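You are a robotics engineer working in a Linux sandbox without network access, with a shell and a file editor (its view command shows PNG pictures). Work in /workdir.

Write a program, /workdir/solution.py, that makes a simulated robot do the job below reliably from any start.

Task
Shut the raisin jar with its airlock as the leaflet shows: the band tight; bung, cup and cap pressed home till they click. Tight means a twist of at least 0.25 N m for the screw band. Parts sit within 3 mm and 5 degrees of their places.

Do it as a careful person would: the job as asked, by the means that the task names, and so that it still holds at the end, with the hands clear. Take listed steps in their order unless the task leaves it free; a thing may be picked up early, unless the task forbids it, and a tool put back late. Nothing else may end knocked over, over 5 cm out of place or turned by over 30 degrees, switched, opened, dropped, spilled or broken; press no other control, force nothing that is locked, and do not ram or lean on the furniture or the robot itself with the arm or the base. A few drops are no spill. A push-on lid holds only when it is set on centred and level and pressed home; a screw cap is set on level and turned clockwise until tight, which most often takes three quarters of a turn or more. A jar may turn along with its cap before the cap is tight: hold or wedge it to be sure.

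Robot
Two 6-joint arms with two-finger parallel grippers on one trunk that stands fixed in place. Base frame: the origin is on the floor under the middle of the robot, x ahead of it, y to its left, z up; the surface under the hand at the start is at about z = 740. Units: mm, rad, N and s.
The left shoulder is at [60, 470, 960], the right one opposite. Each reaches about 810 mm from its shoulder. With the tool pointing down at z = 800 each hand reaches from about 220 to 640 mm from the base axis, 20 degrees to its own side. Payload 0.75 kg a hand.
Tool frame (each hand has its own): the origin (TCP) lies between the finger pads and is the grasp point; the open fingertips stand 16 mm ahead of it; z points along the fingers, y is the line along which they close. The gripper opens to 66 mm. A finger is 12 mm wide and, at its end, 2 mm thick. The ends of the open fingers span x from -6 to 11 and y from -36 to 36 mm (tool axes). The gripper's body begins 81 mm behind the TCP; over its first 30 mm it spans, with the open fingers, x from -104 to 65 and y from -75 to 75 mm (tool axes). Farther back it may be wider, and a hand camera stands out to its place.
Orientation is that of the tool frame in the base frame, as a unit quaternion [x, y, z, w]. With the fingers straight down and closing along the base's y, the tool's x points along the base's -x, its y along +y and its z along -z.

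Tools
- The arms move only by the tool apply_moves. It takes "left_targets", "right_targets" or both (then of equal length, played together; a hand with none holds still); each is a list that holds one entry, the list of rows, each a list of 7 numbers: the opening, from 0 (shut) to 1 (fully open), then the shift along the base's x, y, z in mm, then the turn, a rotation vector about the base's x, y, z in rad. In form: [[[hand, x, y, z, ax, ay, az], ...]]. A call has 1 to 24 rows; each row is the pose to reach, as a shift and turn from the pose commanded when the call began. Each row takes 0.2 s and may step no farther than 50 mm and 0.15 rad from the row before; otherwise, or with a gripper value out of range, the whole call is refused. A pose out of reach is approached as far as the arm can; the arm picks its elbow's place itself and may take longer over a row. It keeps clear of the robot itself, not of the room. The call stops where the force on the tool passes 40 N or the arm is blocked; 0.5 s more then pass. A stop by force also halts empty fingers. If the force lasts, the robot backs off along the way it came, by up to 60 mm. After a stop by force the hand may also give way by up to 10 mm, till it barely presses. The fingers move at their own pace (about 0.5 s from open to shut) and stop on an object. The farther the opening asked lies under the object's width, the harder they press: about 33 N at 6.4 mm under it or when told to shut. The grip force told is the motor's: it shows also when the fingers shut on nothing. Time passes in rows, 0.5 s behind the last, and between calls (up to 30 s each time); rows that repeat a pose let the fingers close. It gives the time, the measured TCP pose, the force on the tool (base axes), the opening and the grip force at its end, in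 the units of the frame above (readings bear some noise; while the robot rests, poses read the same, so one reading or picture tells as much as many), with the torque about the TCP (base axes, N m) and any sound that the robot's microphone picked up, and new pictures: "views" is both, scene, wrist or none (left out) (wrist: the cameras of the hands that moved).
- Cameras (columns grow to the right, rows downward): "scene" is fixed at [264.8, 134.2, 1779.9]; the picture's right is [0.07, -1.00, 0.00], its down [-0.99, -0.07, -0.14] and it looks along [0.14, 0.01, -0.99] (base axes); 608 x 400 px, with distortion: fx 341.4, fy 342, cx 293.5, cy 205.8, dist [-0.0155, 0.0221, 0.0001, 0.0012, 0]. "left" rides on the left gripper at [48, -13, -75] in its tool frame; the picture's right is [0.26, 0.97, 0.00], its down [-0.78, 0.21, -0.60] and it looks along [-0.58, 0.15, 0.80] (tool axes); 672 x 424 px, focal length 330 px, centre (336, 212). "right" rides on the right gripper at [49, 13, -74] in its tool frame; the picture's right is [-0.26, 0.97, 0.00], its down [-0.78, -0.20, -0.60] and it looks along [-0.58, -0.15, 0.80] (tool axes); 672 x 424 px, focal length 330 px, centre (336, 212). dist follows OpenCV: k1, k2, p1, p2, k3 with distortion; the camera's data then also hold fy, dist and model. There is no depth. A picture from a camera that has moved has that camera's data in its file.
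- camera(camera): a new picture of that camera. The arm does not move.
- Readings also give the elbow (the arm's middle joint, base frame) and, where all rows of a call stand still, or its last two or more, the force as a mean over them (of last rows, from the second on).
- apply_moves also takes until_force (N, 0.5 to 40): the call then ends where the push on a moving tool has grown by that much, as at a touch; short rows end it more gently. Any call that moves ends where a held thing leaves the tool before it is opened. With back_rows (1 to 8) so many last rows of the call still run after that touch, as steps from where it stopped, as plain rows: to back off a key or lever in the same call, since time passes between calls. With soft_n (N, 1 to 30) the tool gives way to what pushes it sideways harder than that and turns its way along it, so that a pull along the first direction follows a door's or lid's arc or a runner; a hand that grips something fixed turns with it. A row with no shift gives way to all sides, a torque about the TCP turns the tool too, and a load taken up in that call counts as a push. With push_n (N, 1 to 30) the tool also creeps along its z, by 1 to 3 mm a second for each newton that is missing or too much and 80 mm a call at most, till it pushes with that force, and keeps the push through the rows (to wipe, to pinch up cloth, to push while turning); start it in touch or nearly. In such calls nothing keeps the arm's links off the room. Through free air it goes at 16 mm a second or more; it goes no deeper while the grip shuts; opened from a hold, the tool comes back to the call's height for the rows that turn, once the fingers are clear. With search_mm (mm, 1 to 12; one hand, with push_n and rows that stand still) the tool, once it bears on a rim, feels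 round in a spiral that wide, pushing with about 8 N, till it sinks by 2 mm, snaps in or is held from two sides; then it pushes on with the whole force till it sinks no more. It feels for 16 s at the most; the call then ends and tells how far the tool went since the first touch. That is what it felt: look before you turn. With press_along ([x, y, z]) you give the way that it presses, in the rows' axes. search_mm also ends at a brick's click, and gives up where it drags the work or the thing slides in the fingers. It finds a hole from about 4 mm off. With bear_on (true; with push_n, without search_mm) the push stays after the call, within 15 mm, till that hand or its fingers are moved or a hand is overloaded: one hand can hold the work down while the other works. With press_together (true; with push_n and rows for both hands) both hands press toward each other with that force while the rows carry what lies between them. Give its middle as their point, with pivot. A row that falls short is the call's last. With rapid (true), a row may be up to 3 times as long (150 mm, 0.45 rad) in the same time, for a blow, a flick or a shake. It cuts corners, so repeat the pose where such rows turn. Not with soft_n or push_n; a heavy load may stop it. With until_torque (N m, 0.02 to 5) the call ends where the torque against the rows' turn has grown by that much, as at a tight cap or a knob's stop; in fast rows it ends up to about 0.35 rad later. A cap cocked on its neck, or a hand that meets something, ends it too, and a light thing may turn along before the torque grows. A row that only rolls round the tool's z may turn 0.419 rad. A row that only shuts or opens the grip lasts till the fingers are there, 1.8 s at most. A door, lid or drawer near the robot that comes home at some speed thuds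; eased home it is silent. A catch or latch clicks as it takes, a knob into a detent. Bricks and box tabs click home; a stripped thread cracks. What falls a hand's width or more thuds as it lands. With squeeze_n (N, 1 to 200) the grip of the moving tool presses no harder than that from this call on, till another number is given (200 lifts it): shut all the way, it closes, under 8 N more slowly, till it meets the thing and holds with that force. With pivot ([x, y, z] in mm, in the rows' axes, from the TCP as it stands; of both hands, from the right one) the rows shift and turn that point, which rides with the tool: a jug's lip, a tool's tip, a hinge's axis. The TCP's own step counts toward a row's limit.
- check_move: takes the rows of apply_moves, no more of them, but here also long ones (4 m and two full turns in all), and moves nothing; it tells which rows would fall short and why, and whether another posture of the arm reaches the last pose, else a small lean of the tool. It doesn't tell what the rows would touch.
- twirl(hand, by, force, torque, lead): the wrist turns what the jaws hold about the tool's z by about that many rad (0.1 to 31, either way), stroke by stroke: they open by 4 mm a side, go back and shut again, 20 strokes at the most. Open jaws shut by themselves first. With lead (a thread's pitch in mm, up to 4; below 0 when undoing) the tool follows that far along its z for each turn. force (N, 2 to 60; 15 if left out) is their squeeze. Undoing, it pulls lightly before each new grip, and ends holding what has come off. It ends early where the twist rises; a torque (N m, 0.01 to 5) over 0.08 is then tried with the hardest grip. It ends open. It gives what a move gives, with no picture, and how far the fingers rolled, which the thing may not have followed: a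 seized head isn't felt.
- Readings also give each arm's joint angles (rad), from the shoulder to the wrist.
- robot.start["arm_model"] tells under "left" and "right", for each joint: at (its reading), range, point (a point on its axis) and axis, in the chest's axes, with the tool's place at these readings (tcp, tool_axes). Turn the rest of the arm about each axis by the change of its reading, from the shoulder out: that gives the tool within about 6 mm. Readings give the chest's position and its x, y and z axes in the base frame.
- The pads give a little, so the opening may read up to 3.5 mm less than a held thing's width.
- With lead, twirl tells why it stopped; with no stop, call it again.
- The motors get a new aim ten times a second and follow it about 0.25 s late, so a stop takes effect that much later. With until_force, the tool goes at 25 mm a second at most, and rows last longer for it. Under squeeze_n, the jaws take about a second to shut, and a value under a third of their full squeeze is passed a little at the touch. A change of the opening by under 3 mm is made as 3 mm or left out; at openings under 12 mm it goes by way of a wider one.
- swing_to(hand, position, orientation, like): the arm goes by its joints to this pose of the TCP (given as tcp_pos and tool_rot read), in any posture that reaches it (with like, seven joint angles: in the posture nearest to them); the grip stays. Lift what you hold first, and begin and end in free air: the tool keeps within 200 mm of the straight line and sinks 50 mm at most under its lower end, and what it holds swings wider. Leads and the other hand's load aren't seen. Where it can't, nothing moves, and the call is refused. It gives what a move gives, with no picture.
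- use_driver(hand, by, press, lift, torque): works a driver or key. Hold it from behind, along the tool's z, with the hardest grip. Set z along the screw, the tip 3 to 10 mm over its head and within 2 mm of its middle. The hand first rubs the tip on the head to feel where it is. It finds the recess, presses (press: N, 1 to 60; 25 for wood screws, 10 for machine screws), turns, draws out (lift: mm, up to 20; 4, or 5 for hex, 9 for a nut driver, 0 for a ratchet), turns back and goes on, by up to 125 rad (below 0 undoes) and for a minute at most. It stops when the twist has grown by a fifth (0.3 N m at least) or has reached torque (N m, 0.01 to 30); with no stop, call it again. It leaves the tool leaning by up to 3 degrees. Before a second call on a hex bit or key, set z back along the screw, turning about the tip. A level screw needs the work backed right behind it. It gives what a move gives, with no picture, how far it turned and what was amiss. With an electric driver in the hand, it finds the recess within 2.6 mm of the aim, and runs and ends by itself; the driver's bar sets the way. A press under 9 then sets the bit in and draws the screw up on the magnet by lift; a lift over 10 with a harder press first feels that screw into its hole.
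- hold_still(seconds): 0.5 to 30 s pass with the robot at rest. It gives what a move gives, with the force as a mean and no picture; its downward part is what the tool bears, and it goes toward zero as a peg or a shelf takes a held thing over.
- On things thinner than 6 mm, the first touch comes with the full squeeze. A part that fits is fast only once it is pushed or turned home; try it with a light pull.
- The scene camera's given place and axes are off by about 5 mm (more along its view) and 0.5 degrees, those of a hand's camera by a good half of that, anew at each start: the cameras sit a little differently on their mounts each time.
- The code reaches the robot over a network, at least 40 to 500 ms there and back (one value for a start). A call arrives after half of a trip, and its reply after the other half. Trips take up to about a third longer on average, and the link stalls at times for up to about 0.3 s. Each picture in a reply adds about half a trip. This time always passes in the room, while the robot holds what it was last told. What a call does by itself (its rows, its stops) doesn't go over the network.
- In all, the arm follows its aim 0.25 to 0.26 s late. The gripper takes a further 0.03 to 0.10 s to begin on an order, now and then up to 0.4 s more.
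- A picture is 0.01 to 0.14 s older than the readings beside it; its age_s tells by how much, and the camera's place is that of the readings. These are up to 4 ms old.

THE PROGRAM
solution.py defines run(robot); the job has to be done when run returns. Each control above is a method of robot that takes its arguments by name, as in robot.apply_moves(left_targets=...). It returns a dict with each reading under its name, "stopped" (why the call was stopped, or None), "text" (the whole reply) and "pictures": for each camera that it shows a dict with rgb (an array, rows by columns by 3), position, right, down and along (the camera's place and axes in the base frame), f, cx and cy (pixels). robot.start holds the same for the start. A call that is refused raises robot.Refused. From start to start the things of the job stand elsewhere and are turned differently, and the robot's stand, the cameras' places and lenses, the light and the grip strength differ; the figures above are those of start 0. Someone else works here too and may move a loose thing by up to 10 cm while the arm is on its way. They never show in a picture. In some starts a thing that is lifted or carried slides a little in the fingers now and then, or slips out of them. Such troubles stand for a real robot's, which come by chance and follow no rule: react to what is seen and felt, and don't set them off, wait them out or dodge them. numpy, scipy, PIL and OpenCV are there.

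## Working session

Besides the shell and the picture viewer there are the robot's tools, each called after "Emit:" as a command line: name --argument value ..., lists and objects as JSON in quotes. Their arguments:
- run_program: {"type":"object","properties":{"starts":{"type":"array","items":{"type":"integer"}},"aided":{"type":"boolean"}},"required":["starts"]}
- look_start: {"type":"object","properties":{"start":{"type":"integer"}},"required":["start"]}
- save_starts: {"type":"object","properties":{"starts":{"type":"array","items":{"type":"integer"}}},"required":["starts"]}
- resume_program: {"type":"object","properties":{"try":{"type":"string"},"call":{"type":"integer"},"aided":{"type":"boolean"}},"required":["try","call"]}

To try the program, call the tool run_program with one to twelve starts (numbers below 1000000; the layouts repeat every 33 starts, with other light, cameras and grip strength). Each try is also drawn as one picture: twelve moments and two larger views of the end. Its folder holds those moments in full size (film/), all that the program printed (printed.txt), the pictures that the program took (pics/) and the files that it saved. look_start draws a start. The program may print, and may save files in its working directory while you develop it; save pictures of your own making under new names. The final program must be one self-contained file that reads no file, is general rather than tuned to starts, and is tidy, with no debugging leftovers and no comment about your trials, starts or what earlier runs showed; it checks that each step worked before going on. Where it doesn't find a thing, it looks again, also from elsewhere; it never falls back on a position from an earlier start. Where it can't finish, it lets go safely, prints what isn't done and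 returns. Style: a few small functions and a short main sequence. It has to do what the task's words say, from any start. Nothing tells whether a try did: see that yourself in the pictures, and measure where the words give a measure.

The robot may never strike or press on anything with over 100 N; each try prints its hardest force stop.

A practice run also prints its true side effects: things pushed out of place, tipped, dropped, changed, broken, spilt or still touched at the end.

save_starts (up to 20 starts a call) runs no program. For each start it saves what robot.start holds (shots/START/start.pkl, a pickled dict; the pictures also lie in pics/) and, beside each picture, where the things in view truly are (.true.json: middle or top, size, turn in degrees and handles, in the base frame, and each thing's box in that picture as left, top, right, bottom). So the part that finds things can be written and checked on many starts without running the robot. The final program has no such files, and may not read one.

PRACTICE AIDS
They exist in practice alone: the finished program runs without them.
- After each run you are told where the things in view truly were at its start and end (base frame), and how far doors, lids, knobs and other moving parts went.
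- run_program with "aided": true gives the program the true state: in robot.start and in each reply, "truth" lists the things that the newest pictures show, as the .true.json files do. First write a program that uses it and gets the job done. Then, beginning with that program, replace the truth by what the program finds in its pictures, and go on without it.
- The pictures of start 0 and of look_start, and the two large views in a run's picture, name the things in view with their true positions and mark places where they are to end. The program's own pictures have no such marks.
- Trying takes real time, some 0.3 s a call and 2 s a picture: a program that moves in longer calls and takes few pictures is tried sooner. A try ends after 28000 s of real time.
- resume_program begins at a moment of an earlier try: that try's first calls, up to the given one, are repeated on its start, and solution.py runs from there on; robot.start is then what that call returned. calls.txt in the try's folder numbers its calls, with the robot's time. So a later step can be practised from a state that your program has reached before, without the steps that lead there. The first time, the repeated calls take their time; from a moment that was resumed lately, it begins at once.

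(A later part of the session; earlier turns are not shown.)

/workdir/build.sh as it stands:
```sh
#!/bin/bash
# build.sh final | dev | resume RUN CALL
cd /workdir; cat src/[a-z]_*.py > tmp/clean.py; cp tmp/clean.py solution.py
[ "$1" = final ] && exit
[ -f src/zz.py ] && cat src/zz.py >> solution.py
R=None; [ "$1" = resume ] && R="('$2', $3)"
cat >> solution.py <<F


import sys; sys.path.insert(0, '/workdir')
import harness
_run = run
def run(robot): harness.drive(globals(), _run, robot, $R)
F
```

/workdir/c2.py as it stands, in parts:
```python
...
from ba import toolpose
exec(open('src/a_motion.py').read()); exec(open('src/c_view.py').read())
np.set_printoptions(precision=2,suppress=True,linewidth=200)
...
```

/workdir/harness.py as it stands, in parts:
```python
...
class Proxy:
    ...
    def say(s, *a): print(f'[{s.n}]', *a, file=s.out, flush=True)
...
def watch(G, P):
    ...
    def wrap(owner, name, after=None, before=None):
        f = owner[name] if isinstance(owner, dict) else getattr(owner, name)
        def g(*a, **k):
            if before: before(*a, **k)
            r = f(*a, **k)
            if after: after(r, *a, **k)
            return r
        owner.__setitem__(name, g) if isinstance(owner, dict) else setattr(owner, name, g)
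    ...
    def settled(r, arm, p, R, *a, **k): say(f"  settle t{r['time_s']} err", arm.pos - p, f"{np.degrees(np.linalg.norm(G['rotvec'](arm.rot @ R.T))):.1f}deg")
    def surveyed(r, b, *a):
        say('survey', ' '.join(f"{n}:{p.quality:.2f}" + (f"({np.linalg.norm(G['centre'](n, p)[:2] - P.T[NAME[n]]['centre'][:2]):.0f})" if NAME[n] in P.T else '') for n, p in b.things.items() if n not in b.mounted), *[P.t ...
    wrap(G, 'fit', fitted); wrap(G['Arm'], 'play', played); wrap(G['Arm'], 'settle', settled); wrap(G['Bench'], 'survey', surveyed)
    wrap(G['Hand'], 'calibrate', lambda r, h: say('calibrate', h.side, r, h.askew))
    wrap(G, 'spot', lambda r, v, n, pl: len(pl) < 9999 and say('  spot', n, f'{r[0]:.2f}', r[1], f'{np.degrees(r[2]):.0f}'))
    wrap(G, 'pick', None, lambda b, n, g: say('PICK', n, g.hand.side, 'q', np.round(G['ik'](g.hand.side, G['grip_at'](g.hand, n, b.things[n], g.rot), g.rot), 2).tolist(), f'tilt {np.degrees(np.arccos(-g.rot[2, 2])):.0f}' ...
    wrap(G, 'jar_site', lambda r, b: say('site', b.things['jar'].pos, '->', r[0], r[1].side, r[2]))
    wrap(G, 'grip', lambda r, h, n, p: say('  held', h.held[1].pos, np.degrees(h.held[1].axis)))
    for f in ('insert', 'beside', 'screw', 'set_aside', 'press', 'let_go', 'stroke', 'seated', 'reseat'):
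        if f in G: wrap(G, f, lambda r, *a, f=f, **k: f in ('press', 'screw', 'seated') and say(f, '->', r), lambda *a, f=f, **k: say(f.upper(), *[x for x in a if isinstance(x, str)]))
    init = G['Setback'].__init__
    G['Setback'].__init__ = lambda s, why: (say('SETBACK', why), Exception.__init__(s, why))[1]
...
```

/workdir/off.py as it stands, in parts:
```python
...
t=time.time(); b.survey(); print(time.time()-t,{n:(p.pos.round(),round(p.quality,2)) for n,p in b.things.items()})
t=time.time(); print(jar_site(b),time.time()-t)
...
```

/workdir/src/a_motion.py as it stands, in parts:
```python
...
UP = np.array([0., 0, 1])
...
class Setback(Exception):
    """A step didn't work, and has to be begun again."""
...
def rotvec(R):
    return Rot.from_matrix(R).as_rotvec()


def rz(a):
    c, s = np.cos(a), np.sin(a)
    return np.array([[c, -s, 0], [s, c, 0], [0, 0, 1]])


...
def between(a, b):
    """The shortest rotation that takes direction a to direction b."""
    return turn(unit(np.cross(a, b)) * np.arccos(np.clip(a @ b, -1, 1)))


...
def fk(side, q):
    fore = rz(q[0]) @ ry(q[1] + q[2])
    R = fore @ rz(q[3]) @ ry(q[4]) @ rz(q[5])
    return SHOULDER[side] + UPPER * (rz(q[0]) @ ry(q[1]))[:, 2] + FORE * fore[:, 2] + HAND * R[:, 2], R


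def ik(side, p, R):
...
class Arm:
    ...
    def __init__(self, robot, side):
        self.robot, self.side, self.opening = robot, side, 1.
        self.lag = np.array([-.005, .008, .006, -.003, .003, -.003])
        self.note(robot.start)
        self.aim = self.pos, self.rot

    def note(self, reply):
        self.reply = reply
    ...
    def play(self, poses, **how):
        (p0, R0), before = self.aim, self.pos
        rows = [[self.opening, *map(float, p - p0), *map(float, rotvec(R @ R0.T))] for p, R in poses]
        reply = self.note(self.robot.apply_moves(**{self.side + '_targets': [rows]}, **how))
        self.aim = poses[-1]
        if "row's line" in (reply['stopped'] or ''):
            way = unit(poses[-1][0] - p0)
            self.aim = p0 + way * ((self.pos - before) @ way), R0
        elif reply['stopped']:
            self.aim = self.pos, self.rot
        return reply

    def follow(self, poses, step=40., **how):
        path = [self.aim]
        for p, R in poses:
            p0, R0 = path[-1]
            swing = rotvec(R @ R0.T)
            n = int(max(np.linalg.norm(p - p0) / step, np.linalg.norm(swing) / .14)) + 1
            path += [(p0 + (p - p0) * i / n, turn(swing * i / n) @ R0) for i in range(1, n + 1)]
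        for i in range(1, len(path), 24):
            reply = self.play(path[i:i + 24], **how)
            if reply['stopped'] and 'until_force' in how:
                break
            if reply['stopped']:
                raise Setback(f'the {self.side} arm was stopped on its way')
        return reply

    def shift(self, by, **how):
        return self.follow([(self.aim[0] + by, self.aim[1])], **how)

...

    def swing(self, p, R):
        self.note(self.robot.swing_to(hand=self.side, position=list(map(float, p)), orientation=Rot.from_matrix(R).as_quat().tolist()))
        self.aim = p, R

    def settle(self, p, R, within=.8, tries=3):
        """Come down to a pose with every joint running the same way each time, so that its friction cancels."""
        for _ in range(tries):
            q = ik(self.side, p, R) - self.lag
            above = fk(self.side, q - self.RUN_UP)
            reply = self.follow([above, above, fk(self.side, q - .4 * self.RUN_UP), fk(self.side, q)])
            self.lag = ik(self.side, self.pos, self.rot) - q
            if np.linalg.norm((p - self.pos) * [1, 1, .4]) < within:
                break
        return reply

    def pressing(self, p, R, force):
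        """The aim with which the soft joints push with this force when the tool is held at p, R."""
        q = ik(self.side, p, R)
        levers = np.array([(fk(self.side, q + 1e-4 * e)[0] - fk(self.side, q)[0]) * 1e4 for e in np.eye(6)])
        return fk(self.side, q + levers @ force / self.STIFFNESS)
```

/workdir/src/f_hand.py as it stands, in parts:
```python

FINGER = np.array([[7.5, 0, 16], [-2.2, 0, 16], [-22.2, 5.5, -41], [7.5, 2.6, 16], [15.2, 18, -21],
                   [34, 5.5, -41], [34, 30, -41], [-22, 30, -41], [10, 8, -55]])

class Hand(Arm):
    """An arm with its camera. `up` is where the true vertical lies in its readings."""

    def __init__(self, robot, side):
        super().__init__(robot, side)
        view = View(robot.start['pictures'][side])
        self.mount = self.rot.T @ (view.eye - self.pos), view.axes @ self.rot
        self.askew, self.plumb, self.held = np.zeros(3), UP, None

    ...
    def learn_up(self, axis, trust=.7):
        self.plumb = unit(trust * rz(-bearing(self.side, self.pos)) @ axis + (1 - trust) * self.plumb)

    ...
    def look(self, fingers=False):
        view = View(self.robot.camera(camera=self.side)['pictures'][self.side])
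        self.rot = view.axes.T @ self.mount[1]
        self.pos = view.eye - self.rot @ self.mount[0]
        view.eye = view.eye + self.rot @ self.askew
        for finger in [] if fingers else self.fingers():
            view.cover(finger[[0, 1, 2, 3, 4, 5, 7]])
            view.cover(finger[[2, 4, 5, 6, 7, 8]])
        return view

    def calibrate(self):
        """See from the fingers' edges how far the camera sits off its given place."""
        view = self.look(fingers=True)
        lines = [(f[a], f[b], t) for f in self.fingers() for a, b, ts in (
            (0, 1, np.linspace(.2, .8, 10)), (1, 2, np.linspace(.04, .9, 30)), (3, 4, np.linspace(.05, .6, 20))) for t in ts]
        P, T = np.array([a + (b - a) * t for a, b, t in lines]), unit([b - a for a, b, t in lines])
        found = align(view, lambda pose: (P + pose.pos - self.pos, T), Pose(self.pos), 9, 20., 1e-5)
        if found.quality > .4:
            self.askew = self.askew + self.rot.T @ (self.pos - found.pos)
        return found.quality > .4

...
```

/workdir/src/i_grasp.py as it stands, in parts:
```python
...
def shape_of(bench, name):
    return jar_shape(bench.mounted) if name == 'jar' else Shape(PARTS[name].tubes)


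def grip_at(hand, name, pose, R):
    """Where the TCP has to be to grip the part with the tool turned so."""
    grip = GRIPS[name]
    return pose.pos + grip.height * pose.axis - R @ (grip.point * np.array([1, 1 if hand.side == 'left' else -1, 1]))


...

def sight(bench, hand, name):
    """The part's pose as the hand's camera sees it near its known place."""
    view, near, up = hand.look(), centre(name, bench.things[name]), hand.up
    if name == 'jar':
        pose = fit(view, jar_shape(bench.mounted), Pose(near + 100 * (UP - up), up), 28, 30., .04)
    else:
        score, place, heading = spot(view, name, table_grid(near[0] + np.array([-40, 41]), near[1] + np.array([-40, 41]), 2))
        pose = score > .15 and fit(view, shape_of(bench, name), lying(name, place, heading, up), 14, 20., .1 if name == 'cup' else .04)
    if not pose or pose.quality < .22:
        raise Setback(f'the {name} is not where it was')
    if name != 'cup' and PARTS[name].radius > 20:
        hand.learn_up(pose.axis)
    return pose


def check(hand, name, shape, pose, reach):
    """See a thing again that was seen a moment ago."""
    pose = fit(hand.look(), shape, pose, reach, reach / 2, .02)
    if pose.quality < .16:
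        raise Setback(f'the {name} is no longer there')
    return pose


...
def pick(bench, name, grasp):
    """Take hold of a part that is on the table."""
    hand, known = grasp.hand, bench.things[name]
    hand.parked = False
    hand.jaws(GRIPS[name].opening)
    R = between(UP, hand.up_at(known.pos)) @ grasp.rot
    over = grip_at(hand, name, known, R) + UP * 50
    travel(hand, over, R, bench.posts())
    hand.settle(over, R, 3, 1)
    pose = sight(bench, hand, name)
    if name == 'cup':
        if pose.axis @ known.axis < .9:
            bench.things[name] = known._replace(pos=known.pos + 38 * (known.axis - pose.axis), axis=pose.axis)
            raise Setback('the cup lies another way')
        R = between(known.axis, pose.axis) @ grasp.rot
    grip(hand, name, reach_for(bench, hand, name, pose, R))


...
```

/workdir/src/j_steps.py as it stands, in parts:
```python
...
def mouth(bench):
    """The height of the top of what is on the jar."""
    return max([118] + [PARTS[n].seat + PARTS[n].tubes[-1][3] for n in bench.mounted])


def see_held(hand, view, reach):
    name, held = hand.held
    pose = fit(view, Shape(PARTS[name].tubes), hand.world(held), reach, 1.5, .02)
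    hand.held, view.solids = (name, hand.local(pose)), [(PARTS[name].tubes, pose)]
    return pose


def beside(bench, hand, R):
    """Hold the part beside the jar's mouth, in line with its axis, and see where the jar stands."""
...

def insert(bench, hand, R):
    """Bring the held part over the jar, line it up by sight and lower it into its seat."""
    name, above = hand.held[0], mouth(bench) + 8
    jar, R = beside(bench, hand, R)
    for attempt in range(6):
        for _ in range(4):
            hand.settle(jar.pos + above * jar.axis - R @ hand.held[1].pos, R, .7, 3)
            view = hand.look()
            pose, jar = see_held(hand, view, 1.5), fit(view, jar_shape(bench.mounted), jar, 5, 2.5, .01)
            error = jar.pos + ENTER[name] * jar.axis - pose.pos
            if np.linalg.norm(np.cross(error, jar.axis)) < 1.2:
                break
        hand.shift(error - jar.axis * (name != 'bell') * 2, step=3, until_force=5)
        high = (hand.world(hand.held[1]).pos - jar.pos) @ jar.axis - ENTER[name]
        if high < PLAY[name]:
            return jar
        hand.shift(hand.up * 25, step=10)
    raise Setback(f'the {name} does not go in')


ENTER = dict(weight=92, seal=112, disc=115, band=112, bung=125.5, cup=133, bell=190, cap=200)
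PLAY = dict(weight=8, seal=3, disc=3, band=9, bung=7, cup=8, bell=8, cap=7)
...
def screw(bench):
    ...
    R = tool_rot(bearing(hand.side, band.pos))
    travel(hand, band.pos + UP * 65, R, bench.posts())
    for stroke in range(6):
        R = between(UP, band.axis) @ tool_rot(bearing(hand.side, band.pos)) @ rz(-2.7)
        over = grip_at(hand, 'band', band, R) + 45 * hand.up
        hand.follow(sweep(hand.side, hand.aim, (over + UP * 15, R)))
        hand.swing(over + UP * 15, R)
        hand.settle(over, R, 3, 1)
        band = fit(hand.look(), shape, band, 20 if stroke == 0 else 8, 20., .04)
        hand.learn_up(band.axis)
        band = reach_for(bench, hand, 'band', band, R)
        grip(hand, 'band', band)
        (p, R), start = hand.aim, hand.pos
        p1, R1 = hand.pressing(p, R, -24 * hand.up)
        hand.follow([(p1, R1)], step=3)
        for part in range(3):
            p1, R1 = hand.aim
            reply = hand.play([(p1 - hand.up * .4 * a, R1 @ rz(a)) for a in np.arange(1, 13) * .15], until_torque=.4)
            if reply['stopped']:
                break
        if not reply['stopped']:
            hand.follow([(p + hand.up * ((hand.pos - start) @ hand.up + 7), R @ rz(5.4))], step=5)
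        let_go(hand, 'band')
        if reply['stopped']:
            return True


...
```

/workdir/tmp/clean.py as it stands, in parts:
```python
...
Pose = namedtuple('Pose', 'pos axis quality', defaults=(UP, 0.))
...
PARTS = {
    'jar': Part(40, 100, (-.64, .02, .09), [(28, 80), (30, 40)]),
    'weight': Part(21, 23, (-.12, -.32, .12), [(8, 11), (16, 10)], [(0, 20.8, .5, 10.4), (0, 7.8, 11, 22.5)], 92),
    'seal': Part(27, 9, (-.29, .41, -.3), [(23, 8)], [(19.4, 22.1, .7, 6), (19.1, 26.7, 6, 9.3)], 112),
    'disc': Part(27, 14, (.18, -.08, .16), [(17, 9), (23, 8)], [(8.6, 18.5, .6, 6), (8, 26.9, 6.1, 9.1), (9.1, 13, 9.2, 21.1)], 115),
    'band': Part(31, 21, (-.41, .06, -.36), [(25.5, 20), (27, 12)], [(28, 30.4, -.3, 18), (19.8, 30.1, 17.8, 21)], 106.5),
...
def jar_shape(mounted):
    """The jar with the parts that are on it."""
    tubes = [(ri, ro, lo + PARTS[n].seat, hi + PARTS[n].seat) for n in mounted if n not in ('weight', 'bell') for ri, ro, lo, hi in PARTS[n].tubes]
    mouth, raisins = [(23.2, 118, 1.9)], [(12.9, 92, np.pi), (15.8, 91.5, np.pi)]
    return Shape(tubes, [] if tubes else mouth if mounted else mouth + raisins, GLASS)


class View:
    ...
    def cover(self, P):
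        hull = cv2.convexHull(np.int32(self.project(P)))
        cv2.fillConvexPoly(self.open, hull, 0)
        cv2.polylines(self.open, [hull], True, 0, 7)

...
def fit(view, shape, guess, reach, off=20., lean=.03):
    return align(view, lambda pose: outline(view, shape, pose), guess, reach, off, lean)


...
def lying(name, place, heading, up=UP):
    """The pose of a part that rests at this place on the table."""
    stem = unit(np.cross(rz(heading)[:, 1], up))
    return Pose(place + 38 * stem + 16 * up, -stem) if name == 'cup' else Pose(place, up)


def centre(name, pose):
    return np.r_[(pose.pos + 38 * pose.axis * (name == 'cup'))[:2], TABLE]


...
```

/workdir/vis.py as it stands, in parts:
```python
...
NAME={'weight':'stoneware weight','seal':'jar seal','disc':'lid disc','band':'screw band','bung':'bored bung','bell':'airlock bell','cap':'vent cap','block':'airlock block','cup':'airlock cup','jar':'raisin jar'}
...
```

View /workdir/tmp/s.png

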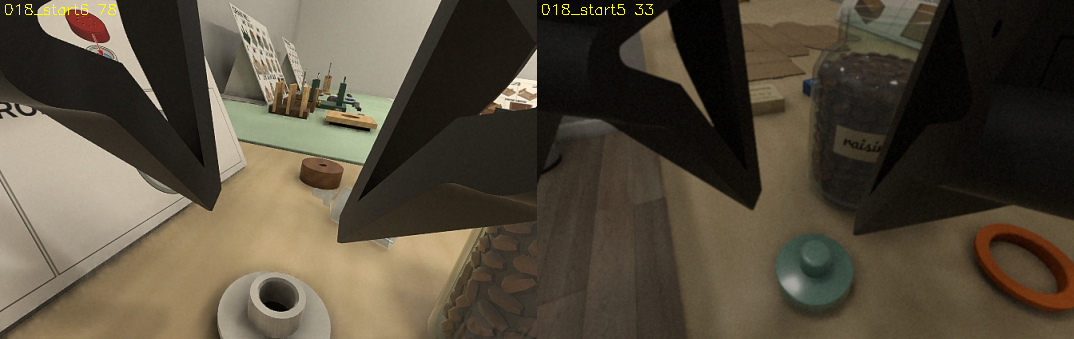

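```bash
cd /workdir && cat > ed.py <<'E'
def sub(p,a,b):
    p='src/'+p if not p.endswith('harness.py') else p; s=open(p).read(); assert a in s,(p,a); open(p,'w').write(s.replace(a,b))
def cut(p,a,b,new):
    p='src/'+p if not p.endswith('harness.py') else p; s=open(p).read(); i=s.index(a); j=s.index(b,i) if b else len(s); open(p,'w').write(s[:i]+new+s[j:])
E
python3 - <<'E'
from ed import *
cut('f_hand.py','FINGER = ','class Hand','''FINGER = np.array([[7.5, 0, 16], [-2.2, 0, 16], [7.5, 2.6, 16], [-28.9, 7.3, -60], [23.3, 34.2, -60], [23.3, 7.3, -60], [-28.9, 34.2, -60]])


''')
sub('f_hand.py','''            view.cover(finger[[0, 1, 2, 3, 4, 5, 7]])
            view.cover(finger[[2, 4, 5, 6, 7, 8]])
''','''            view.cover(finger)
''')
sub('f_hand.py','(1, 2, np.linspace(.04, .9, 30)), (3, 4, np.linspace(.05, .6, 20))','(1, 3, np.linspace(.03, .675, 30)), (2, 4, np.linspace(.025, .3, 20))')
cut('a_motion.py','        (p0, R0), before = self.aim','    def follow','''        p0, R0 = self.aim
        rows = [[self.opening, *map(float, p - p0), *map(float, rotvec(R @ R0.T))] for p, R in poses]
        reply = self.note(self.robot.apply_moves(**{self.side + '_targets': [rows]}, **how))
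        self.aim = (self.pos, self.rot) if reply['stopped'] else poses[-1]
        self.adrift = self.adrift or bool(reply['stopped'])
        return reply

''')
sub('a_motion.py','''        self.aim = self.pos, self.rot

    def note''','''        self.aim, self.adrift, self.settled = (self.pos, self.rot), True, self.pos

    def note''')
cut('a_motion.py','    def swing(','    def pressing','''    def swing(self, p, R):
        like = np.array(self.reply[self.side + '_joint angles']).tolist()
        self.note(self.robot.swing_to(hand=self.side, position=p.tolist(), orientation=Rot.from_matrix(R).as_quat().tolist(), like=like))
        self.aim, self.adrift = (p, R), False

    def settle(self, p, R, within=.8, tries=3):
        """Come down to a pose with every joint running the same way each time, so that its friction cancels."""
        for _ in range(tries):
            q = ik(self.side, p, R) - self.lag
            if self.adrift:
                self.swing(*fk(self.side, q - self.RUN_UP))
            reply = self.follow([fk(self.side, q - share * self.RUN_UP) for share in (1, 1, .6, .3, .1, 0)])
            self.lag = self.lag + (ik(self.side, self.pos, self.rot) - q - self.lag) * (.5 if np.linalg.norm(p - self.settled) < 25 else .9)
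            self.settled = p
            if np.linalg.norm((p - self.pos) * [1, 1, .3]) < within:
                break
        return reply

''')
cut('i_grasp.py','def sight(','def check(','''def sight(bench, hand, name):
    """The part's pose as the hand's camera sees it near its known place."""
    view, known, up = hand.look(), bench.things[name], hand.up
    guesses = [Pose(known.pos + PARTS[name].height * (UP - up), up)]
    if name == 'cup':
        heading = np.arctan2(known.axis[1], known.axis[0])
        guesses = [lying(name, centre(name, known), heading + flip + off, up) for flip in (0, np.pi) for off in np.arange(-2, 3) * .15]
    pose = max((fit(view, shape_of(bench, name), guess, 30, 30., .04) for guess in guesses), key=lambda pose: pose.quality)
    if pose.quality < .22:
        raise Setback(f'the {name} is not where it was')
    if name != 'cup' and PARTS[name].radius > 20:
        hand.learn_up(pose.axis)
    return pose


''')
sub('i_grasp.py','over = grip_at(hand, name, known, R) + UP * 50','over = grip_at(hand, name, known, R) + UP * 15 - R[:, 2] * 35')
cut('j_steps.py','def insert(','ENTER =','''def see_both(bench, hand, jar):
    """The held part and the jar under it, from one picture."""
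    view = hand.look()
    pose, jar = see_held(hand, view, 2), fit(view, jar_shape(bench.mounted), jar, 5, 2.5, .01)
    return pose, jar


def insert(bench, hand, R):
    """Bring the held part over the jar, line it up by sight and lower it into its seat."""
    name, above = hand.held[0], mouth(bench) + 8
    jar, R = beside(bench, hand, R)
    for attempt in range(12):
        aside = rz(2.4 * attempt)[:, 0] * .55 * max(0, attempt - 1) ** .5
        for _ in range(4):
            R = between(R @ hand.held[1].axis, jar.axis) @ R
            hand.settle(jar.pos + above * jar.axis + aside - R @ hand.held[1].pos, R, .7, 3)
            pose, jar = see_both(bench, hand, jar)
            error = jar.pos + ENTER[name] * jar.axis + aside - pose.pos
            if np.linalg.norm(np.cross(error, jar.axis)) < 1:
                break
        hand.shift(error - jar.axis * (name != 'bell') * 3, step=3, until_force=5)
        pose, jar = see_both(bench, hand, jar)
        if (pose.pos - jar.pos) @ jar.axis - ENTER[name] < PLAY[name]:
            return jar
        hand.shift(hand.up * 25, step=10)
    raise Setback(f'the {name} does not go in')


''')
sub('j_steps.py','-24 * hand.up','-20 * hand.up')
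sub('j_steps.py','until_torque=.4','until_torque=.3')
sub('j_steps.py','20 if stroke == 0 else 8, 20.','28, 30.')
sub('j_steps.py','''        if not reply['stopped']:
            hand.follow([(p +''','''        if not reply['stopped']:
            hand.follow([(p +''')
sub('harness.py',"    wrap(G, 'grip',","""    def both(r, b, h, j):
        pose, jar = r; n = h.held[0]; d = G['between'](jar.axis, G['UP']) @ (pose.pos + (G['PARTS'][n].tubes[-1][3] / 2) * pose.axis - jar.pos); t, tj = P.T.get(NAME[n]), P.T.get(NAME['jar'])
        e = np.array(t['centre']) - tj['centre'] + [0, 0, 59] if t and tj else d * np.nan
        say(f'  BOTH {n} rel', d, 'true', e, 'err', G['rz'](-G['bearing'](h.side, h.pos)) @ (d - e), f"tilt {np.degrees(np.linalg.norm(np.cross(pose.axis, jar.axis))):.1f}/{t and t['tilt']} q {pose.quality:.2f} {jar.quality:.2f} z {h.pos[2]:.1f}")
    wrap(G, 'see_both', both)
    wrap(G, 'grip',""")
E
cat > lg.sh <<'E'
#!/bin/bash
# lg.sh RUN [from-pattern] [egrep] : compact log
sed 's/{.until_force.: [0-9]*}//; s/stopped in row \([0-9]*\) ([a-z]* hand): \(.\{0,30\}\).*;/STOP\1 \2;/; s/stopped in row \([0-9]*\) ([a-z]* hand): \(.\{0,25\}\)[^{]*/STOP\1 \2/; s/  */ /g' /workdir/runs/$1/out.txt | awk "/${2:-.}/{f=1} f" | grep -E "${3:-PICK|BOTH|SETBACK|press|screw|Trace|Error|END|site|SET_}" | cut -c1-${W:-170}
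E
chmod +x lg.sh; ./build.sh dev; python3 off.py 2>&1 | tail -1
```

```text
block 19 0.08445382118225098 right None
```

Emit:
run_program --starts '[0,3,5,6]' --aided true

```text
start 0: the program ran to its end; ended at 749 s after 432 calls; force stops 0; side effects: none; picture: runs/021_start0/film.png
truly, at the start (base frame, mm): raisin jar middle [509.0, 94.0, 799.0], turned 101.0 degrees; stoneware weight middle [362.0, 124.0, 752.0], turned -160.0 degrees; jar seal middle [485.0, 224.0, 745.0], turned 19.0 degrees; lid disc middle [282.0, 154.0, 750.0], turned -154.0 degrees; airlock bell middle [602.0, 130.0, 755.0], turned 21.0 degrees; screw band middle [438.0, -36.0, 750.0], turned -87.0 degrees; bored bung middle [283.0, 54.0, 749.0], turned -125.0 degrees; airlock cup middle [618.0, -35.0, 756.0], turned -40.0 degrees; vent cap middle [349.0, 0.0, 746.0], turned 78.0 degrees; airlock block middle [540.0, -70.0, 750.0], turned -90.0 degrees; dried starter pack middle [335.0, 375.0, 748.0], turned -4.0 degrees; salt pack middle [445.0, 375.0, 748.0], turned 5.0 degrees; malt tin middle [545.0, 380.0, 748.0], turned -90.0 degrees; brown mailer right inner wall middle [401.0, 479.0, 741.0], turned to -0.0 degrees (shut 90.0, open 0.0); brown mailer right wall top middle [401.0, 512.0, 741.0], turned to -0.0 degrees (shut 90.0, open 0.0)
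truly, at the end (base frame, mm): raisin jar middle [460.0, 150.0, 799.0], turned 88.0 degrees; stoneware weight middle [461.0, 150.0, 844.0], turned -171.0 degrees; lid disc middle [460.0, 150.0, 866.0], turned -163.0 degrees; airlock bell middle [602.0, 130.0, 755.0], turned 21.0 degrees; screw band middle [460.0, 150.0, 857.0], turned 84.0 degrees; bored bung middle [290.0, 61.0, 749.0], turned -128.0 degrees; airlock cup middle [618.0, -35.0, 756.0], turned -40.0 degrees; vent cap middle [349.0, 0.0, 746.0], turned 78.0 degrees; airlock block middle [540.0, -70.0, 750.0], turned -90.0 degrees; dried starter pack middle [335.0, 375.0, 748.0], turned -4.0 degrees; mill deck middle [490.0, -493.0, 758.0], turned -90.0 degrees; salt pack middle [445.0, 375.0, 748.0], turned 5.0 degrees; notched side panel middle [614.0, -502.0, 783.0], turned -90.0 degrees; malt tin middle [545.0, 380.0, 748.0], turned -90.0 degrees; brown mailer right inner wall middle [401.0, 479.0, 741.0], turned to -0.0 degrees (shut 90.0, open 0.0); plain back panel middle [650.0, -502.0, 783.0], turned -90.0 degrees
truly, parts that move: brown mailer right inner wall turns from 90 (shut) to 0 (open) degrees: -0 at the start, -0 to -0 on the way, -0 at the end; brown mailer right wall top turns from 90 (shut) to 0 (open) degrees: -0 at the start, -0 to -0 on the way, -0 at the end; brown mailer right front ear turns from 90 (shut) to 0 (open) degrees: -0 at the start, -0 to -0 on the way, -0 at the end; brown mailer right outer wall turns from 90 (shut) to 0 (open) degrees: -0 at the start, -0 to -0 on the way, -0 at the end; brown mailer front wall turns from 90 (shut) to 0 (open) degrees: 0 at the start, 0 to 0 on the way, 0 at the end; brown mailer right back ear turns from 90 (shut) to 0 (open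) degrees: 0 at the start, 0 to 0 on the way, 0 at the end
the fingers met something by the band
the fingers missed the bung
the fingers missed the bung
the fingers missed the bung
the fingers missed the bung
the fingers missed the bung

start 3: the program ran to its end; ended at 280 s after 185 calls; force stops 0; side effects: yeast seal is still touched; picture: runs/021_start3/film.png
truly, at the start (base frame, mm): raisin jar middle [404.0, -46.0, 799.0], turned 1.0 degrees; stoneware weight middle [355.0, 179.0, 752.0], turned 122.0 degrees; jar seal middle [431.0, 90.0, 745.0], turned 4.0 degrees; lid disc middle [341.0, 95.0, 750.0], turned -16.0 degrees; airlock bell middle [318.0, -72.0, 755.0], turned -106.0 degrees; screw band middle [321.0, -152.0, 750.0], turned 81.0 degrees; bored bung middle [303.0, 12.0, 749.0], turned 176.0 degrees; airlock cup middle [501.0, -195.0, 756.0], turned -54.0 degrees; vent cap middle [552.0, 19.0, 746.0], turned -99.0 degrees; airlock block middle [490.0, -120.0, 750.0], turned -90.0 degrees; dried starter pack middle [285.0, 325.0, 748.0], turned -4.0 degrees; salt pack middle [395.0, 325.0, 748.0], turned 5.0 degrees; malt tin middle [495.0, 330.0, 748.0], turned -90.0 degrees; leaflet middle [717.0, 22.0, 873.0], turned -93.0 degrees
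truly, at the end (base frame, mm): raisin jar middle [404.0, -45.0, 799.0], turned 1.0 degrees; stoneware weight middle [405.0, -45.0, 844.0], turned 96.0 degrees; jar seal middle [406.0, -45.0, 885.0], turned -1.0 degrees; lid disc middle [341.0, 95.0, 750.0], turned -16.0 degrees; airlock bell middle [318.0, -72.0, 755.0], turned -106.0 degrees; screw band middle [321.0, -152.0, 750.0], turned 81.0 degrees; bored bung middle [303.0, 12.0, 749.0], turned 176.0 degrees; airlock cup middle [501.0, -195.0, 756.0], turned -54.0 degrees; vent cap middle [552.0, 19.0, 746.0], turned -99.0 degrees; airlock block middle [490.0, -120.0, 750.0], turned -90.0 degrees; leaflet middle [717.0, 22.0, 873.0], turned -93.0 degrees; mill deck middle [440.0, -543.0, 758.0], turned -90.0 degrees; deck rest middle [440.0, -543.0, 746.0], turned -90.0 degrees; notched side panel middle [564.0, -552.0, 783.0], turned -90.0 degrees; salt pack middle [395.0, 325.0, 748.0], turned 5.0 degrees; plain back panel middle [600.0, -552.0, 783.0], turned -90.0 degrees
truly, parts that move: brown mailer right front ear turns from 90 (shut) to 0 (open) degrees: -0 at the start, -0 to -0 on the way, -0 at the end; brown mailer front wall turns from 90 (shut) to 0 (open) degrees: 0 at the start, 0 to 0 on the way, 0 at the end; brown mailer right outer wall turns from 90 (shut) to 0 (open) degrees: -0 at the start, -0 to -0 on the way, -0 at the end; brown mailer right wall top turns from 90 (shut) to 0 (open) degrees: -0 at the start, -0 to -0 on the way, -0 at the end; brown mailer right inner wall turns from 90 (shut) to 0 (open) degrees: -0 at the start, -0 to -0 on the way, -0 at the end; brown mailer right back ear turns from 90 (shut) to 0 (open) degrees: 0 at the start, 0 to 0 on the way, 0 at the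 end
the seal does not go in

start 5: the program ran to its end; ended at 407 s after 230 calls; force stops 0; side effects: yeast seal is still touched; picture: runs/021_start5/film.png
truly, at the start (base frame, mm): raisin jar middle [520.0, -1.0, 799.0], turned -25.0 degrees; stoneware weight middle [303.0, 13.0, 752.0], turned -163.0 degrees; jar seal middle [416.0, -37.0, 745.0], turned 164.0 degrees; lid disc middle [607.0, 128.0, 750.0], turned -77.0 degrees; airlock bell middle [358.0, -267.0, 755.0], turned 19.0 degrees; screw band middle [364.0, -149.0, 750.0], turned -142.0 degrees; bored bung middle [289.0, -152.0, 749.0], turned 156.0 degrees; airlock cup middle [621.0, -160.0, 756.0], turned 87.0 degrees; vent cap middle [478.0, 106.0, 746.0], turned -93.0 degrees; dried starter pack middle [335.0, 225.0, 748.0], turned -4.0 degrees; salt pack middle [445.0, 225.0, 748.0], turned 5.0 degrees; brown mailer right inner wall middle [401.0, 329.0, 741.0], turned to -0.0 degrees (shut 90.0, open 0.0); airlock block middle [540.0, -220.0, 750.0], turned -90.0 degrees; brown mailer right wall top middle [401.0, 362.0, 741.0], turned to -0.0 degrees (shut 90.0, open 0.0)
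truly, at the end (base frame, mm): raisin jar middle [373.0, 74.0, 799.0], turned -20.0 degrees; stoneware weight middle [374.0, 75.0, 844.0], turned 110.0 degrees; jar seal middle [372.0, 78.0, 891.0], turned 178.0 degrees; lid disc middle [607.0, 128.0, 750.0], turned -77.0 degrees; airlock bell middle [358.0, -267.0, 755.0], turned 19.0 degrees; screw band middle [364.0, -149.0, 750.0], turned -142.0 degrees; bored bung middle [289.0, -152.0, 749.0], turned 156.0 degrees; airlock cup middle [621.0, -160.0, 756.0], turned 87.0 degrees; vent cap middle [478.0, 106.0, 746.0], turned -93.0 degrees; salt pack middle [445.0, 225.0, 748.0], turned 5.0 degrees; dried starter pack middle [335.0, 225.0, 748.0], turned -4.0 degrees; malt tin middle [545.0, 230.0, 748.0], turned -90.0 degrees; brown mailer front wall middle [319.0, 520.0, 741.0], turned to 0.0 degrees (shut 90.0, open 0.0); brown mailer left front ear middle [320.0, 633.0, 741.0], turned to -0.0 degrees (shut 90.0, open 0.0); brown mailer right inner wall middle [401.0, 329.0, 741.0], turned to -0.0 degrees (shut 90.0, open 0.0); brown mailer middle [401.0, 520.0, 741.0], turned -90.0 degrees
truly, parts that move: brown mailer right inner wall turns from 90 (shut) to 0 (open) degrees: -0 at the start, -0 to -0 on the way, -0 at the end; brown mailer right wall top turns from 90 (shut) to 0 (open) degrees: -0 at the start, -0 to -0 on the way, -0 at the end; brown mailer front wall turns from 90 (shut) to 0 (open) degrees: 0 at the start, 0 to 0 on the way, 0 at the end; brown mailer left front ear turns from 90 (shut) to 0 (open) degrees: -0 at the start, -0 to -0 on the way, -0 at the end; brown mailer left outer wall turns from 90 (shut) to 0 (open) degrees: -0 at the start, -0 to -0 on the way, -0 at the end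; brown mailer right front ear turns from 90 (shut) to 0 (open) degrees: -0 at the start, -0 to -0 on the way, -0 at the end; brown mailer left wall top turns from 90 (shut) to 0 (open) degrees: -0 at the start, -0 to -0 on the way, -0 at the end; brown mailer left inner wall turns from 90 (shut) to 0 (open) degrees: -0 at the start, -0 to -0 on the way, -0 at the end
the seal does not go in

start 6: the program ran to its end; ended at 233 s after 180 calls; force stops 0; side effects: yeast lid is still touched; yeast lid does not stay where it was left; picture: runs/021_start6/film.png
truly, at the start (base frame, mm): raisin jar middle [486.0, 119.0, 799.0], turned -158.0 degrees; stoneware weight middle [404.0, 302.0, 752.0], turned 63.0 degrees; jar seal middle [485.0, 244.0, 745.0], turned -38.0 degrees; lid disc middle [601.0, 131.0, 750.0], turned -8.0 degrees; airlock bell middle [341.0, -88.0, 755.0], turned 160.0 degrees; screw band middle [423.0, -131.0, 750.0], turned 96.0 degrees; bored bung middle [414.0, 200.0, 749.0], turned -176.0 degrees; airlock cup middle [561.0, 17.0, 756.0], turned -28.0 degrees; vent cap middle [340.0, 58.0, 746.0], turned 57.0 degrees; dried starter pack middle [385.0, 375.0, 748.0], turned -4.0 degrees; airlock block middle [590.0, -70.0, 750.0], turned -90.0 degrees; salt pack middle [495.0, 375.0, 748.0], turned 5.0 degrees
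truly, at the end (base frame, mm): raisin jar middle [486.0, 119.0, 799.0], turned -159.0 degrees; stoneware weight middle [488.0, 118.0, 844.0], turned 45.0 degrees; jar seal middle [485.0, 122.0, 861.0], turned -38.0 degrees; lid disc middle [450.0, 71.0, 885.0], turned 41.0 degrees; airlock bell middle [341.0, -88.0, 755.0], turned 160.0 degrees; screw band middle [423.0, -131.0, 750.0], turned 96.0 degrees; bored bung middle [414.0, 200.0, 749.0], turned -176.0 degrees; airlock cup middle [561.0, 17.0, 756.0], turned -28.0 degrees; vent cap middle [340.0, 58.0, 746.0], turned 57.0 degrees; airlock block middle [590.0, -70.0, 750.0], turned -90.0 degrees; salt pack middle [495.0, 375.0, 748.0], turned 5.0 degrees; dried starter pack middle [385.0, 375.0, 748.0], turned -4.0 degrees; leaflet middle [796.0, 139.0, 873.0], turned -97.0 degrees; mill deck middle [540.0, -493.0, 758.0], turned -90.0 degrees; malt tin middle [595.0, 380.0, 748.0], turned -90.0 degrees; deck rest middle [540.0, -493.0, 746.0], turned -90.0 degrees
truly, parts that move: brown mailer right front ear turns from 90 (shut) to 0 (open) degrees: -0 at the start, -0 to -0 on the way, -0 at the end; brown mailer front wall turns from 90 (shut) to 0 (open) degrees: 0 at the start, 0 to 0 on the way, 0 at the end; brown mailer right outer wall turns from 90 (shut) to 0 (open) degrees: -0 at the start, -0 to -0 on the way, -0 at the end; brown mailer right wall top turns from 90 (shut) to 0 (open) degrees: -0 at the start, -0 to -0 on the way, -0 at the end; brown mailer right inner wall turns from 90 (shut) to 0 (open) degrees: -0 at the start, -0 to -0 on the way, -0 at the end; brown mailer right back ear turns from 90 (shut) to 0 (open) degrees: 0 at the start, 0 to 0 on the way, 0 at the end
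the jar is not where it was
```

```bash
cd /workdir && for s in 0 6; do echo == $s; ./lg.sh 021_start$s . "BOTH|SETBACK|PICK" | head -32; done; for s in 3 5; do echo == $s; ./lg.sh 021_start$s . "BOTH" | head -16; done
```

```text
== 0
[5] PICK jar left q [-0.69, 0.99, 0.82, -0.03, 1.06, 0.11] tilt 16
[28] PICK weight left q [-0.86, 0.72, 1.76, 0.13, 0.24, -0.2] tilt 24
[49] BOTH weight rel [ 2.2 -1.5 141.1] true [ 3. -2. 141.] err [-0.9 -0.2 0.1] tilt 0.4/0 q 0.38 0.30 z 898.1
[52] BOTH weight rel [ 0.3 0.8 138.8] true [ 1. 1. 138.] err [-0.4 -0.6 0.8] tilt 0.3/0 q 0.39 0.35 z 895.6
[54] BOTH weight rel [ 1. 1.3 104.8] true [ 2. 1. 104.] err [-0.9 -0.5 0.8] tilt 0.2/0 q 0.38 0.44 z 861.0
[61] PICK seal left q [-0.49, 0.98, 1.2, 0.0, 0.96, -0.22] tilt 0
[78] BOTH seal rel [ 2.6 -0.7 129.1] true [ 6. -2. 131.] err [-3.5 -1.1 -1.9] tilt 0.5/1 q 0.39 0.27 z 881.5
[82] BOTH seal rel [ 3.1 -1. 131.5] true [ 3. 0. 135.] err [ 0.7 -0.8 -3.5] tilt 0.2/1 q 0.45 0.28 z 884.6
[86] BOTH seal rel [ 0.2 0.7 131. ] true [ 0. 1. 134.] err [ 0.4 -0.1 -3. ] tilt 0.2/1 q 0.47 0.37 z 883.9
[88] BOTH seal rel [ 0.2 0.3 117. ] true [ 1. 1. 118.] err [-0.2 -1. -1. ] tilt 0.2/1 q 0.47 0.35 z 868.4
[95] PICK disc left q [-0.95, 0.71, 1.7, -0.0, 0.73, 0.09] tilt 0
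[116] BOTH disc rel [ 3.8 -2.6 140.1] true [ 4. -1. 141.] err [ 0.9 -1.3 -0.9] tilt 0.3/1 q 0.34 0.44 z 898.7
[120] BOTH disc rel [ -0.2 1.3 137.4] true [ 0. 2. 138.] err [ 0.4 -0.7 -0.6] tilt 0.2/1 q 0.45 0.49 z 896.0
[124] BOTH disc rel [ 0.4 -0. 139.1] true [ 1. 1. 140.] err [ 0.2 -1.1 -0.9] tilt 0.4/1 q 0.44 0.51 z 897.5
[126] BOTH disc rel [ 1. -0.3 129.7] true [ 1. 1. 130.] err [ 0.9 -1. -0.3] tilt 0.2/1 q 0.41 0.55 z 888.1
[132] BOTH disc rel [ 0. -1.2 138.8] true [ 0. 0. 139.] err [ 0.8 -0.9 -0.2] tilt 0.1/1 q 0.45 0.48 z 897.0
[136] BOTH disc rel [ -0.4 2. 139.2] true [ 0. 3. 140.] err [ 0.4 -0.9 -0.8] tilt 0.3/1 q 0.44 0.53 z 897.4
[140] BOTH disc rel [ -0.6 0.5 138.9] true [ -1. 2. 139.] err [ 1.3 -0.8 -0.1] tilt 0.1/1 q 0.46 0.50 z 897.1
[142] BOTH disc rel [ -0.9 1.2 129.9] true [ -1. 2. 130.] err [ 0.6 -0.5 -0.1] tilt 0.5/2 q 0.34 0.51 z 887.9
[148] BOTH disc rel [ -0.4 -1.1 139.6] true [ -1. 0. 140.] err [ 1.1 -0.5 -0.4] tilt 0.2/2 q 0.36 0.37 z 897.5
[150] BOTH disc rel [ -1.5 1.2 130.4] true [ -2. 2. 131.] err [ 1. -0.3 -0.6] tilt 0.5/3 q 0.35 0.49 z 888.6
[154] BOTH disc rel [ -1.6 1. 137.2] true [ 0. 1. 135.] err [-1.2 -1.1 2.2] tilt 0.5/3 q 0.21 0.49 z 896.6
[156] BOTH disc rel [ 0.7 0.2 138.6] true [ 1. 1. 137.] err [ 0.3 -0.8 1.6] tilt 0.5/3 q 0.22 0.42 z 898.3
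[158] BOTH disc rel [ 2.9 -0.7 133.1] true [ 2. 1. 132.] err [ 1.8 -0.7 1.1] tilt 0.6/3 q 0.25 0.34 z 893.3
[164] BOTH disc rel [ -1.5 1.9 138.5] true [ -2. 3. 138.] err [ 1.1 -0.5 0.5] tilt 0.2/4 q 0.30 0.48 z 899.3
[168] BOTH disc rel [ -1. -0.5 139.4] true [ -1. 1. 139.] err [ 1. -1.1 0.4] tilt 0.4/4 q 0.32 0.43 z 900.7
[170] BOTH disc rel [ -0.5 -0.5 125.4] true [ -1. -1. 126.] err [ 0. 0.7 -0.6] tilt 0.7/0 q 0.33 0.43 z 887.4
[177] PICK band left q [-0.92, 1.32, 0.52, -0.04, 1.02, 0.15] tilt 16
[186] SETBACK the fingers met something by the band
[190] PICK band left q [-0.92, 1.32, 0.52, -0.04, 1.02, 0.15] tilt 16
[206] BOTH band rel [ 3.7 -0.9 157.1] true [ 4. -2. 158.] err [-1. 0.7 -0.9] tilt 0.2/1 q 0.39 0.25 z 905.9
[208] BOTH band rel [ 0.6 0.1 154.3] true [ 0. -1. 154.] err [-0.3 1.2 0.3] tilt 0.4/1 q 0.41 0.44 z 902.4
== 6
[6] PICK weight left q [-0.44, 0.68, 1.76, -0.0, 0.71, 0.08] tilt 0
[27] BOTH weight rel [ 1.1 -2.2 137.9] true [ 1. -2. 139.] err [ 0.1 -0.1 -1.1] tilt 0.1/2 q 0.36 0.37 z 895.8
[30] BOTH weight rel [ 1. -0.7 138.6] true [ 1. -1. 139.] err [-0.2 0.2 -0.4] tilt 0.2/2 q 0.41 0.40 z 895.7
[32] BOTH weight rel [ 0.8 -1. 138.5] true [ 1. -1. 138.] err [-0.2 -0.1 0.5] tilt 0.3/2 q 0.42 0.42 z 895.5
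[35] BOTH weight rel [ 0.3 -0.7 136.3] true [ 0. -1. 136.] err [-0. 0.4 0.3] tilt 0.3/2 q 0.43 0.43 z 893.2
[37] BOTH weight rel [ 1.4 -0.1 103.7] true [ 2. -1. 104.] err [-1. 0.3 -0.3] tilt 0.2/0 q 0.45 0.36 z 860.7
[44] PICK seal left q [-0.43, 0.94, 1.28, -0.0, 0.92, 0.09] tilt 0
[64] BOTH seal rel [ 1.2 -2.6 133.8] true [ 3. -3. 134.] err [-1.7 -0.8 -0.2] tilt 0.2/1 q 0.38 0.37 z 884.9
[67] BOTH seal rel [ 0.9 -0.3 131.5] true [ 2. 0. 131.] err [-0.7 -0.9 0.5] tilt 0.3/0 q 0.45 0.41 z 882.4
[69] BOTH seal rel [ 1. 0.5 122.5] true [ 1. 0. 123.] err [-0.3 0.4 -0.5] tilt 0.5/0 q 0.46 0.43 z 874.1
[73] BOTH seal rel [ 0.1 -0.9 131.3] true [ 0. -1. 131.] err [-0. 0.2 0.3] tilt 0.2/1 q 0.47 0.41 z 882.4
[75] BOTH seal rel [ -1.3 2. 122.2] true [ -1. 1. 122.] err [-0.8 0.6 0.2] tilt 0.4/1 q 0.47 0.47 z 873.8
[79] BOTH seal rel [ -0.5 -1.3 131.5] true [ 0. -2. 131.] err [-0.8 0.2 0.5] tilt 0.0/1 q 0.48 0.42 z 882.4
[81] BOTH seal rel [ -0. -0.9 123. ] true [ 1. -1. 122.] err [-0.9 -0.6 1. ] tilt 0.1/1 q 0.42 0.41 z 873.6
[87] BOTH seal rel [ 1. 0.7 130.3] true [ 2. 0. 131.] err [-1.2 -0.1 -0.7] tilt 0.3/1 q 0.47 0.39 z 882.3
[89] BOTH seal rel [ -0.3 1.9 122.4] true [ 0. 1. 122.] err [-0.8 0.5 0.4] tilt 0.3/1 q 0.47 0.49 z 874.1
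[93] BOTH seal rel [ -1.1 -1.1 132. ] true [ -1. -1. 131.] err [-0. -0.1 1. ] tilt 0.1/1 q 0.51 0.42 z 882.6
[95] BOTH seal rel [ -1.4 -0.8 123.3] true [ 0. -1. 122.] err [-1.2 -0.7 1.3] tilt 0.2/1 q 0.54 0.44 z 873.6
[99] BOTH seal rel [ 1. -1.7 129.7] true [ 1. -2. 129.] err [-0.2 0.3 0.7] tilt 0.2/0 q 0.53 0.41 z 880.1
[102] BOTH seal rel [ 1.1 -1.2 131.5] true [ 1. -2. 131.] err [-0.4 0.7 0.5] tilt 0.3/1 q 0.53 0.44 z 881.7
[104] BOTH seal rel [ 1.5 -0.8 123.8] true [ 2. -1. 123.] err [-0.5 -0.1 0.8] tilt 0.3/1 q 0.51 0.45 z 873.8
[109] BOTH seal rel [ -0.8 0.6 131. ] true [ 0. 0. 131.] err [-1. 0. 0.] tilt 0.3/1 q 0.51 0.40 z 882.1
[111] BOTH seal rel [ -0.3 0.8 121.9] true [ 0. 0. 122.] err [-0.7 0.4 -0.1] tilt 0.4/1 q 0.50 0.46 z 873.4
[115] BOTH seal rel [ -0.8 -2.3 132.8] true [ 0. -3. 132.] err [-1. 0. 0.8] tilt 0.3/1 q 0.53 0.41 z 882.9
[119] BOTH seal rel [ -0.5 -0.4 129.5] true [ 0. -1. 129.] err [-0.7 0.2 0.5] tilt 0.4/0 q 0.47 0.43 z 879.4
[121] BOTH seal rel [ 1.2 -1.5 123.7] true [ 2. -2. 123.] err [-0.9 -0.1 0.7] tilt 0.1/1 q 0.50 0.44 z 873.5
[125] BOTH seal rel [ 0.2 -0.6 130.1] true [ 0. -1. 129.] err [-0.2 0.4 1.1] tilt 0.4/1 q 0.49 0.45 z 879.2
[128] BOTH seal rel [ 1.9 -0.1 131.2] true [ 2. 0. 130.] err [-0. -0.2 1.2] tilt 0.5/1 q 0.50 0.41 z 880.9
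[130] BOTH seal rel [ 1.2 0.9 123.3] true [ 2. 0. 123.] err [-1.2 0.2 0.3] tilt 0.4/1 q 0.52 0.49 z 873.5
[134] BOTH seal rel [ -1.6 0.1 131. ] true [ -2. 0. 130.] err [0.2 0.3 1. ] tilt 0.2/0 q 0.49 0.37 z 880.8
[136] BOTH seal rel [ -1.4 0.3 123. ] true [ -1. 0. 122.] err [-0.5 -0. 1. ] tilt 0.2/0 q 0.48 0.43 z 873.2
[142] BOTH seal rel [ 0.5 -1.9 130.8] true [ 1. -2. 130.] err [-0.4 -0.2 0.8] tilt 0.1/0 q 0.52 0.46 z 880.9
== 3
[27] BOTH weight rel [ -2.6 2.4 135.3] true [ -1. 1. 132.] err [-2.1 -0.6 3.3] tilt 0.3/3 q 0.37 0.27 z 892.6
[31] BOTH weight rel [ -1.5 3.3 135. ] true [ 0. 1. 131.] err [-2.7 0. 4. ] tilt 0.6/3 q 0.33 0.32 z 892.4
[35] BOTH weight rel [ -0.3 0.4 138. ] true [ 1. -2. 134.] err [-2.7 0.3 4. ] tilt 0.3/2 q 0.32 0.32 z 895.2
[37] BOTH weight rel [ -1. 1.3 107.1] true [ 1. 0. 104.] err [-2.2 -1. 3.1] tilt 0.1/2 q 0.33 0.35 z 865.1
[66] BOTH seal rel [ 0.4 -1.3 133.8] true [ -1. -1. 132.] err [1. 0.9 1.8] tilt 0.7/3 q 0.29 0.25 z 885.0
[70] BOTH seal rel [ -1.9 0.1 130.4] true [ -2. 0. 130.] err [-0.1 0.1 0.4] tilt 0.1/3 q 0.29 0.46 z 883.7
[73] BOTH seal rel [ -1. 0. 131.6] true [ 0. 0. 131.] err [-0.6 -0.8 0.6] tilt 0.3/3 q 0.27 0.48 z 884.2
[75] BOTH seal rel [ -0.6 0.9 123. ] true [ 0. 1. 122.] err [-0.3 -0.5 1. ] tilt 0.4/3 q 0.36 0.46 z 875.4
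[81] BOTH seal rel [ -1.1 -0.6 126.3] true [ 0. -1. 125.] err [-1. -0.7 1.3] tilt 0.7/2 q 0.37 0.50 z 878.5
[85] BOTH seal rel [ 1.9 -0.3 133.4] true [ 3. -1. 132.] err [-1.3 -0.5 1.4] tilt 0.8/2 q 0.45 0.41 z 885.8
[89] BOTH seal rel [ 0.7 -0.2 132.1] true [ 2. 0. 131.] err [-0.6 -1.2 1.1] tilt 0.2/1 q 0.47 0.44 z 884.9
[91] BOTH seal rel [ -0.6 1.2 131.2] true [ 1. 1. 130.] err [-1.1 -1.2 1.2] tilt 0.3/2 q 0.45 0.50 z 884.0
[97] BOTH seal rel [ 0.2 -0.4 129.5] true [ 1. -1. 128.] err [-0.9 -0.3 1.5] tilt 0.1/1 q 0.46 0.47 z 882.1
[99] BOTH seal rel [ 0.6 -0.2 123.2] true [ 2. -1. 122.] err [-1.4 -0.7 1.2] tilt 0.1/1 q 0.47 0.48 z 876.0
[105] BOTH seal rel [ 1.4 1.2 127.5] true [ 2. 1. 126.] err [-0.5 -0.4 1.5] tilt 0.2/1 q 0.41 0.50 z 880.1
[108] BOTH seal rel [ 0.7 0.8 130.1] true [ 2. 0. 129.] err [-1.4 -0.5 1.1] tilt 0.1/1 q 0.45 0.50 z 882.6
== 5
[48] BOTH weight rel [ 1.6 -0.5 138. ] true [ 6. -2. 139.] err [-4. -2.5 -1. ] tilt 0.1/2 q 0.35 0.23 z 896.4
[51] BOTH weight rel [ 3.3 -1.4 138.3] true [ 5. -1. 139.] err [-0.7 -1.5 -0.7] tilt 0.2/2 q 0.39 0.21 z 896.2
[54] BOTH weight rel [ 1.3 0.1 136.4] true [ 2. 0. 136.] err [-0.5 -0.5 0.4] tilt 0.2/2 q 0.37 0.26 z 893.9
[56] BOTH weight rel [ 0.2 0.6 137.1] true [ 1. 1. 137.] err [-0.2 -0.9 0.1] tilt 0.1/1 q 0.37 0.30 z 894.7
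[58] BOTH weight rel [ 0.8 1.3 104.5] true [ 2. 2. 104.] err [-0.2 -1.4 0.5] tilt 0.2/1 q 0.25 0.24 z 861.2
[83] BOTH seal rel [ -0.3 -1. 128.9] true [ -5. -4. 123.] err [ 5. -2.4 5.9] tilt 0.4/1 q 0.27 0.18 z 879.5
[86] BOTH seal rel [ 0.3 0.2 132. ] true [ -5. -3. 126.] err [ 5.5 -2.9 6. ] tilt 0.2/1 q 0.27 0.18 z 882.5
[88] BOTH seal rel [ -0.1 0.2 130.9] true [ -5. -3. 125.] err [ 5.2 -2.5 5.9] tilt 0.3/0 q 0.26 0.17 z 881.3
[93] BOTH seal rel [ -0.2 -0.4 128.7] true [ -6. -3. 123.] err [ 5.2 -3.6 5.7] tilt 0.3/0 q 0.26 0.18 z 879.3
[95] BOTH seal rel [ -1.5 -1.5 129.5] true [ -6. -4. 124.] err [ 4.5 -2.6 5.5] tilt 0.4/0 q 0.24 0.16 z 880.1
[101] BOTH seal rel [ 1.1 1.2 133.3] true [ -4. -1. 128.] err [ 4.5 -3.3 5.3] tilt 0.3/1 q 0.27 0.17 z 883.9
[105] BOTH seal rel [ -0.5 -2.7 130. ] true [ -6. -3. 125.] err [ 3.1 -4.6 5. ] tilt 0.0/0 q 0.24 0.18 z 881.4
[109] BOTH seal rel [ -1.3 -1.1 127.2] true [ -6. -1. 124.] err [ 2.3 -4.1 3.2] tilt 0.5/1 q 0.25 0.19 z 879.8
[113] BOTH seal rel [ -2.5 -3.1 127.2] true [ -6. -2. 123.] err [ 0.9 -3.5 4.2] tilt 0.4/1 q 0.21 0.17 z 880.0
[115] BOTH seal rel [ -4.7 -3.3 126.8] true [ -7. -3. 123.] err [ 0.9 -2.1 3.8] tilt 0.6/1 q 0.26 0.21 z 879.5
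[121] BOTH seal rel [ 0.2 -2.4 127.4] true [ -2. -1. 124.] err [-0.1 -2.6 3.4] tilt 0.7/1 q 0.24 0.25 z 880.3
```

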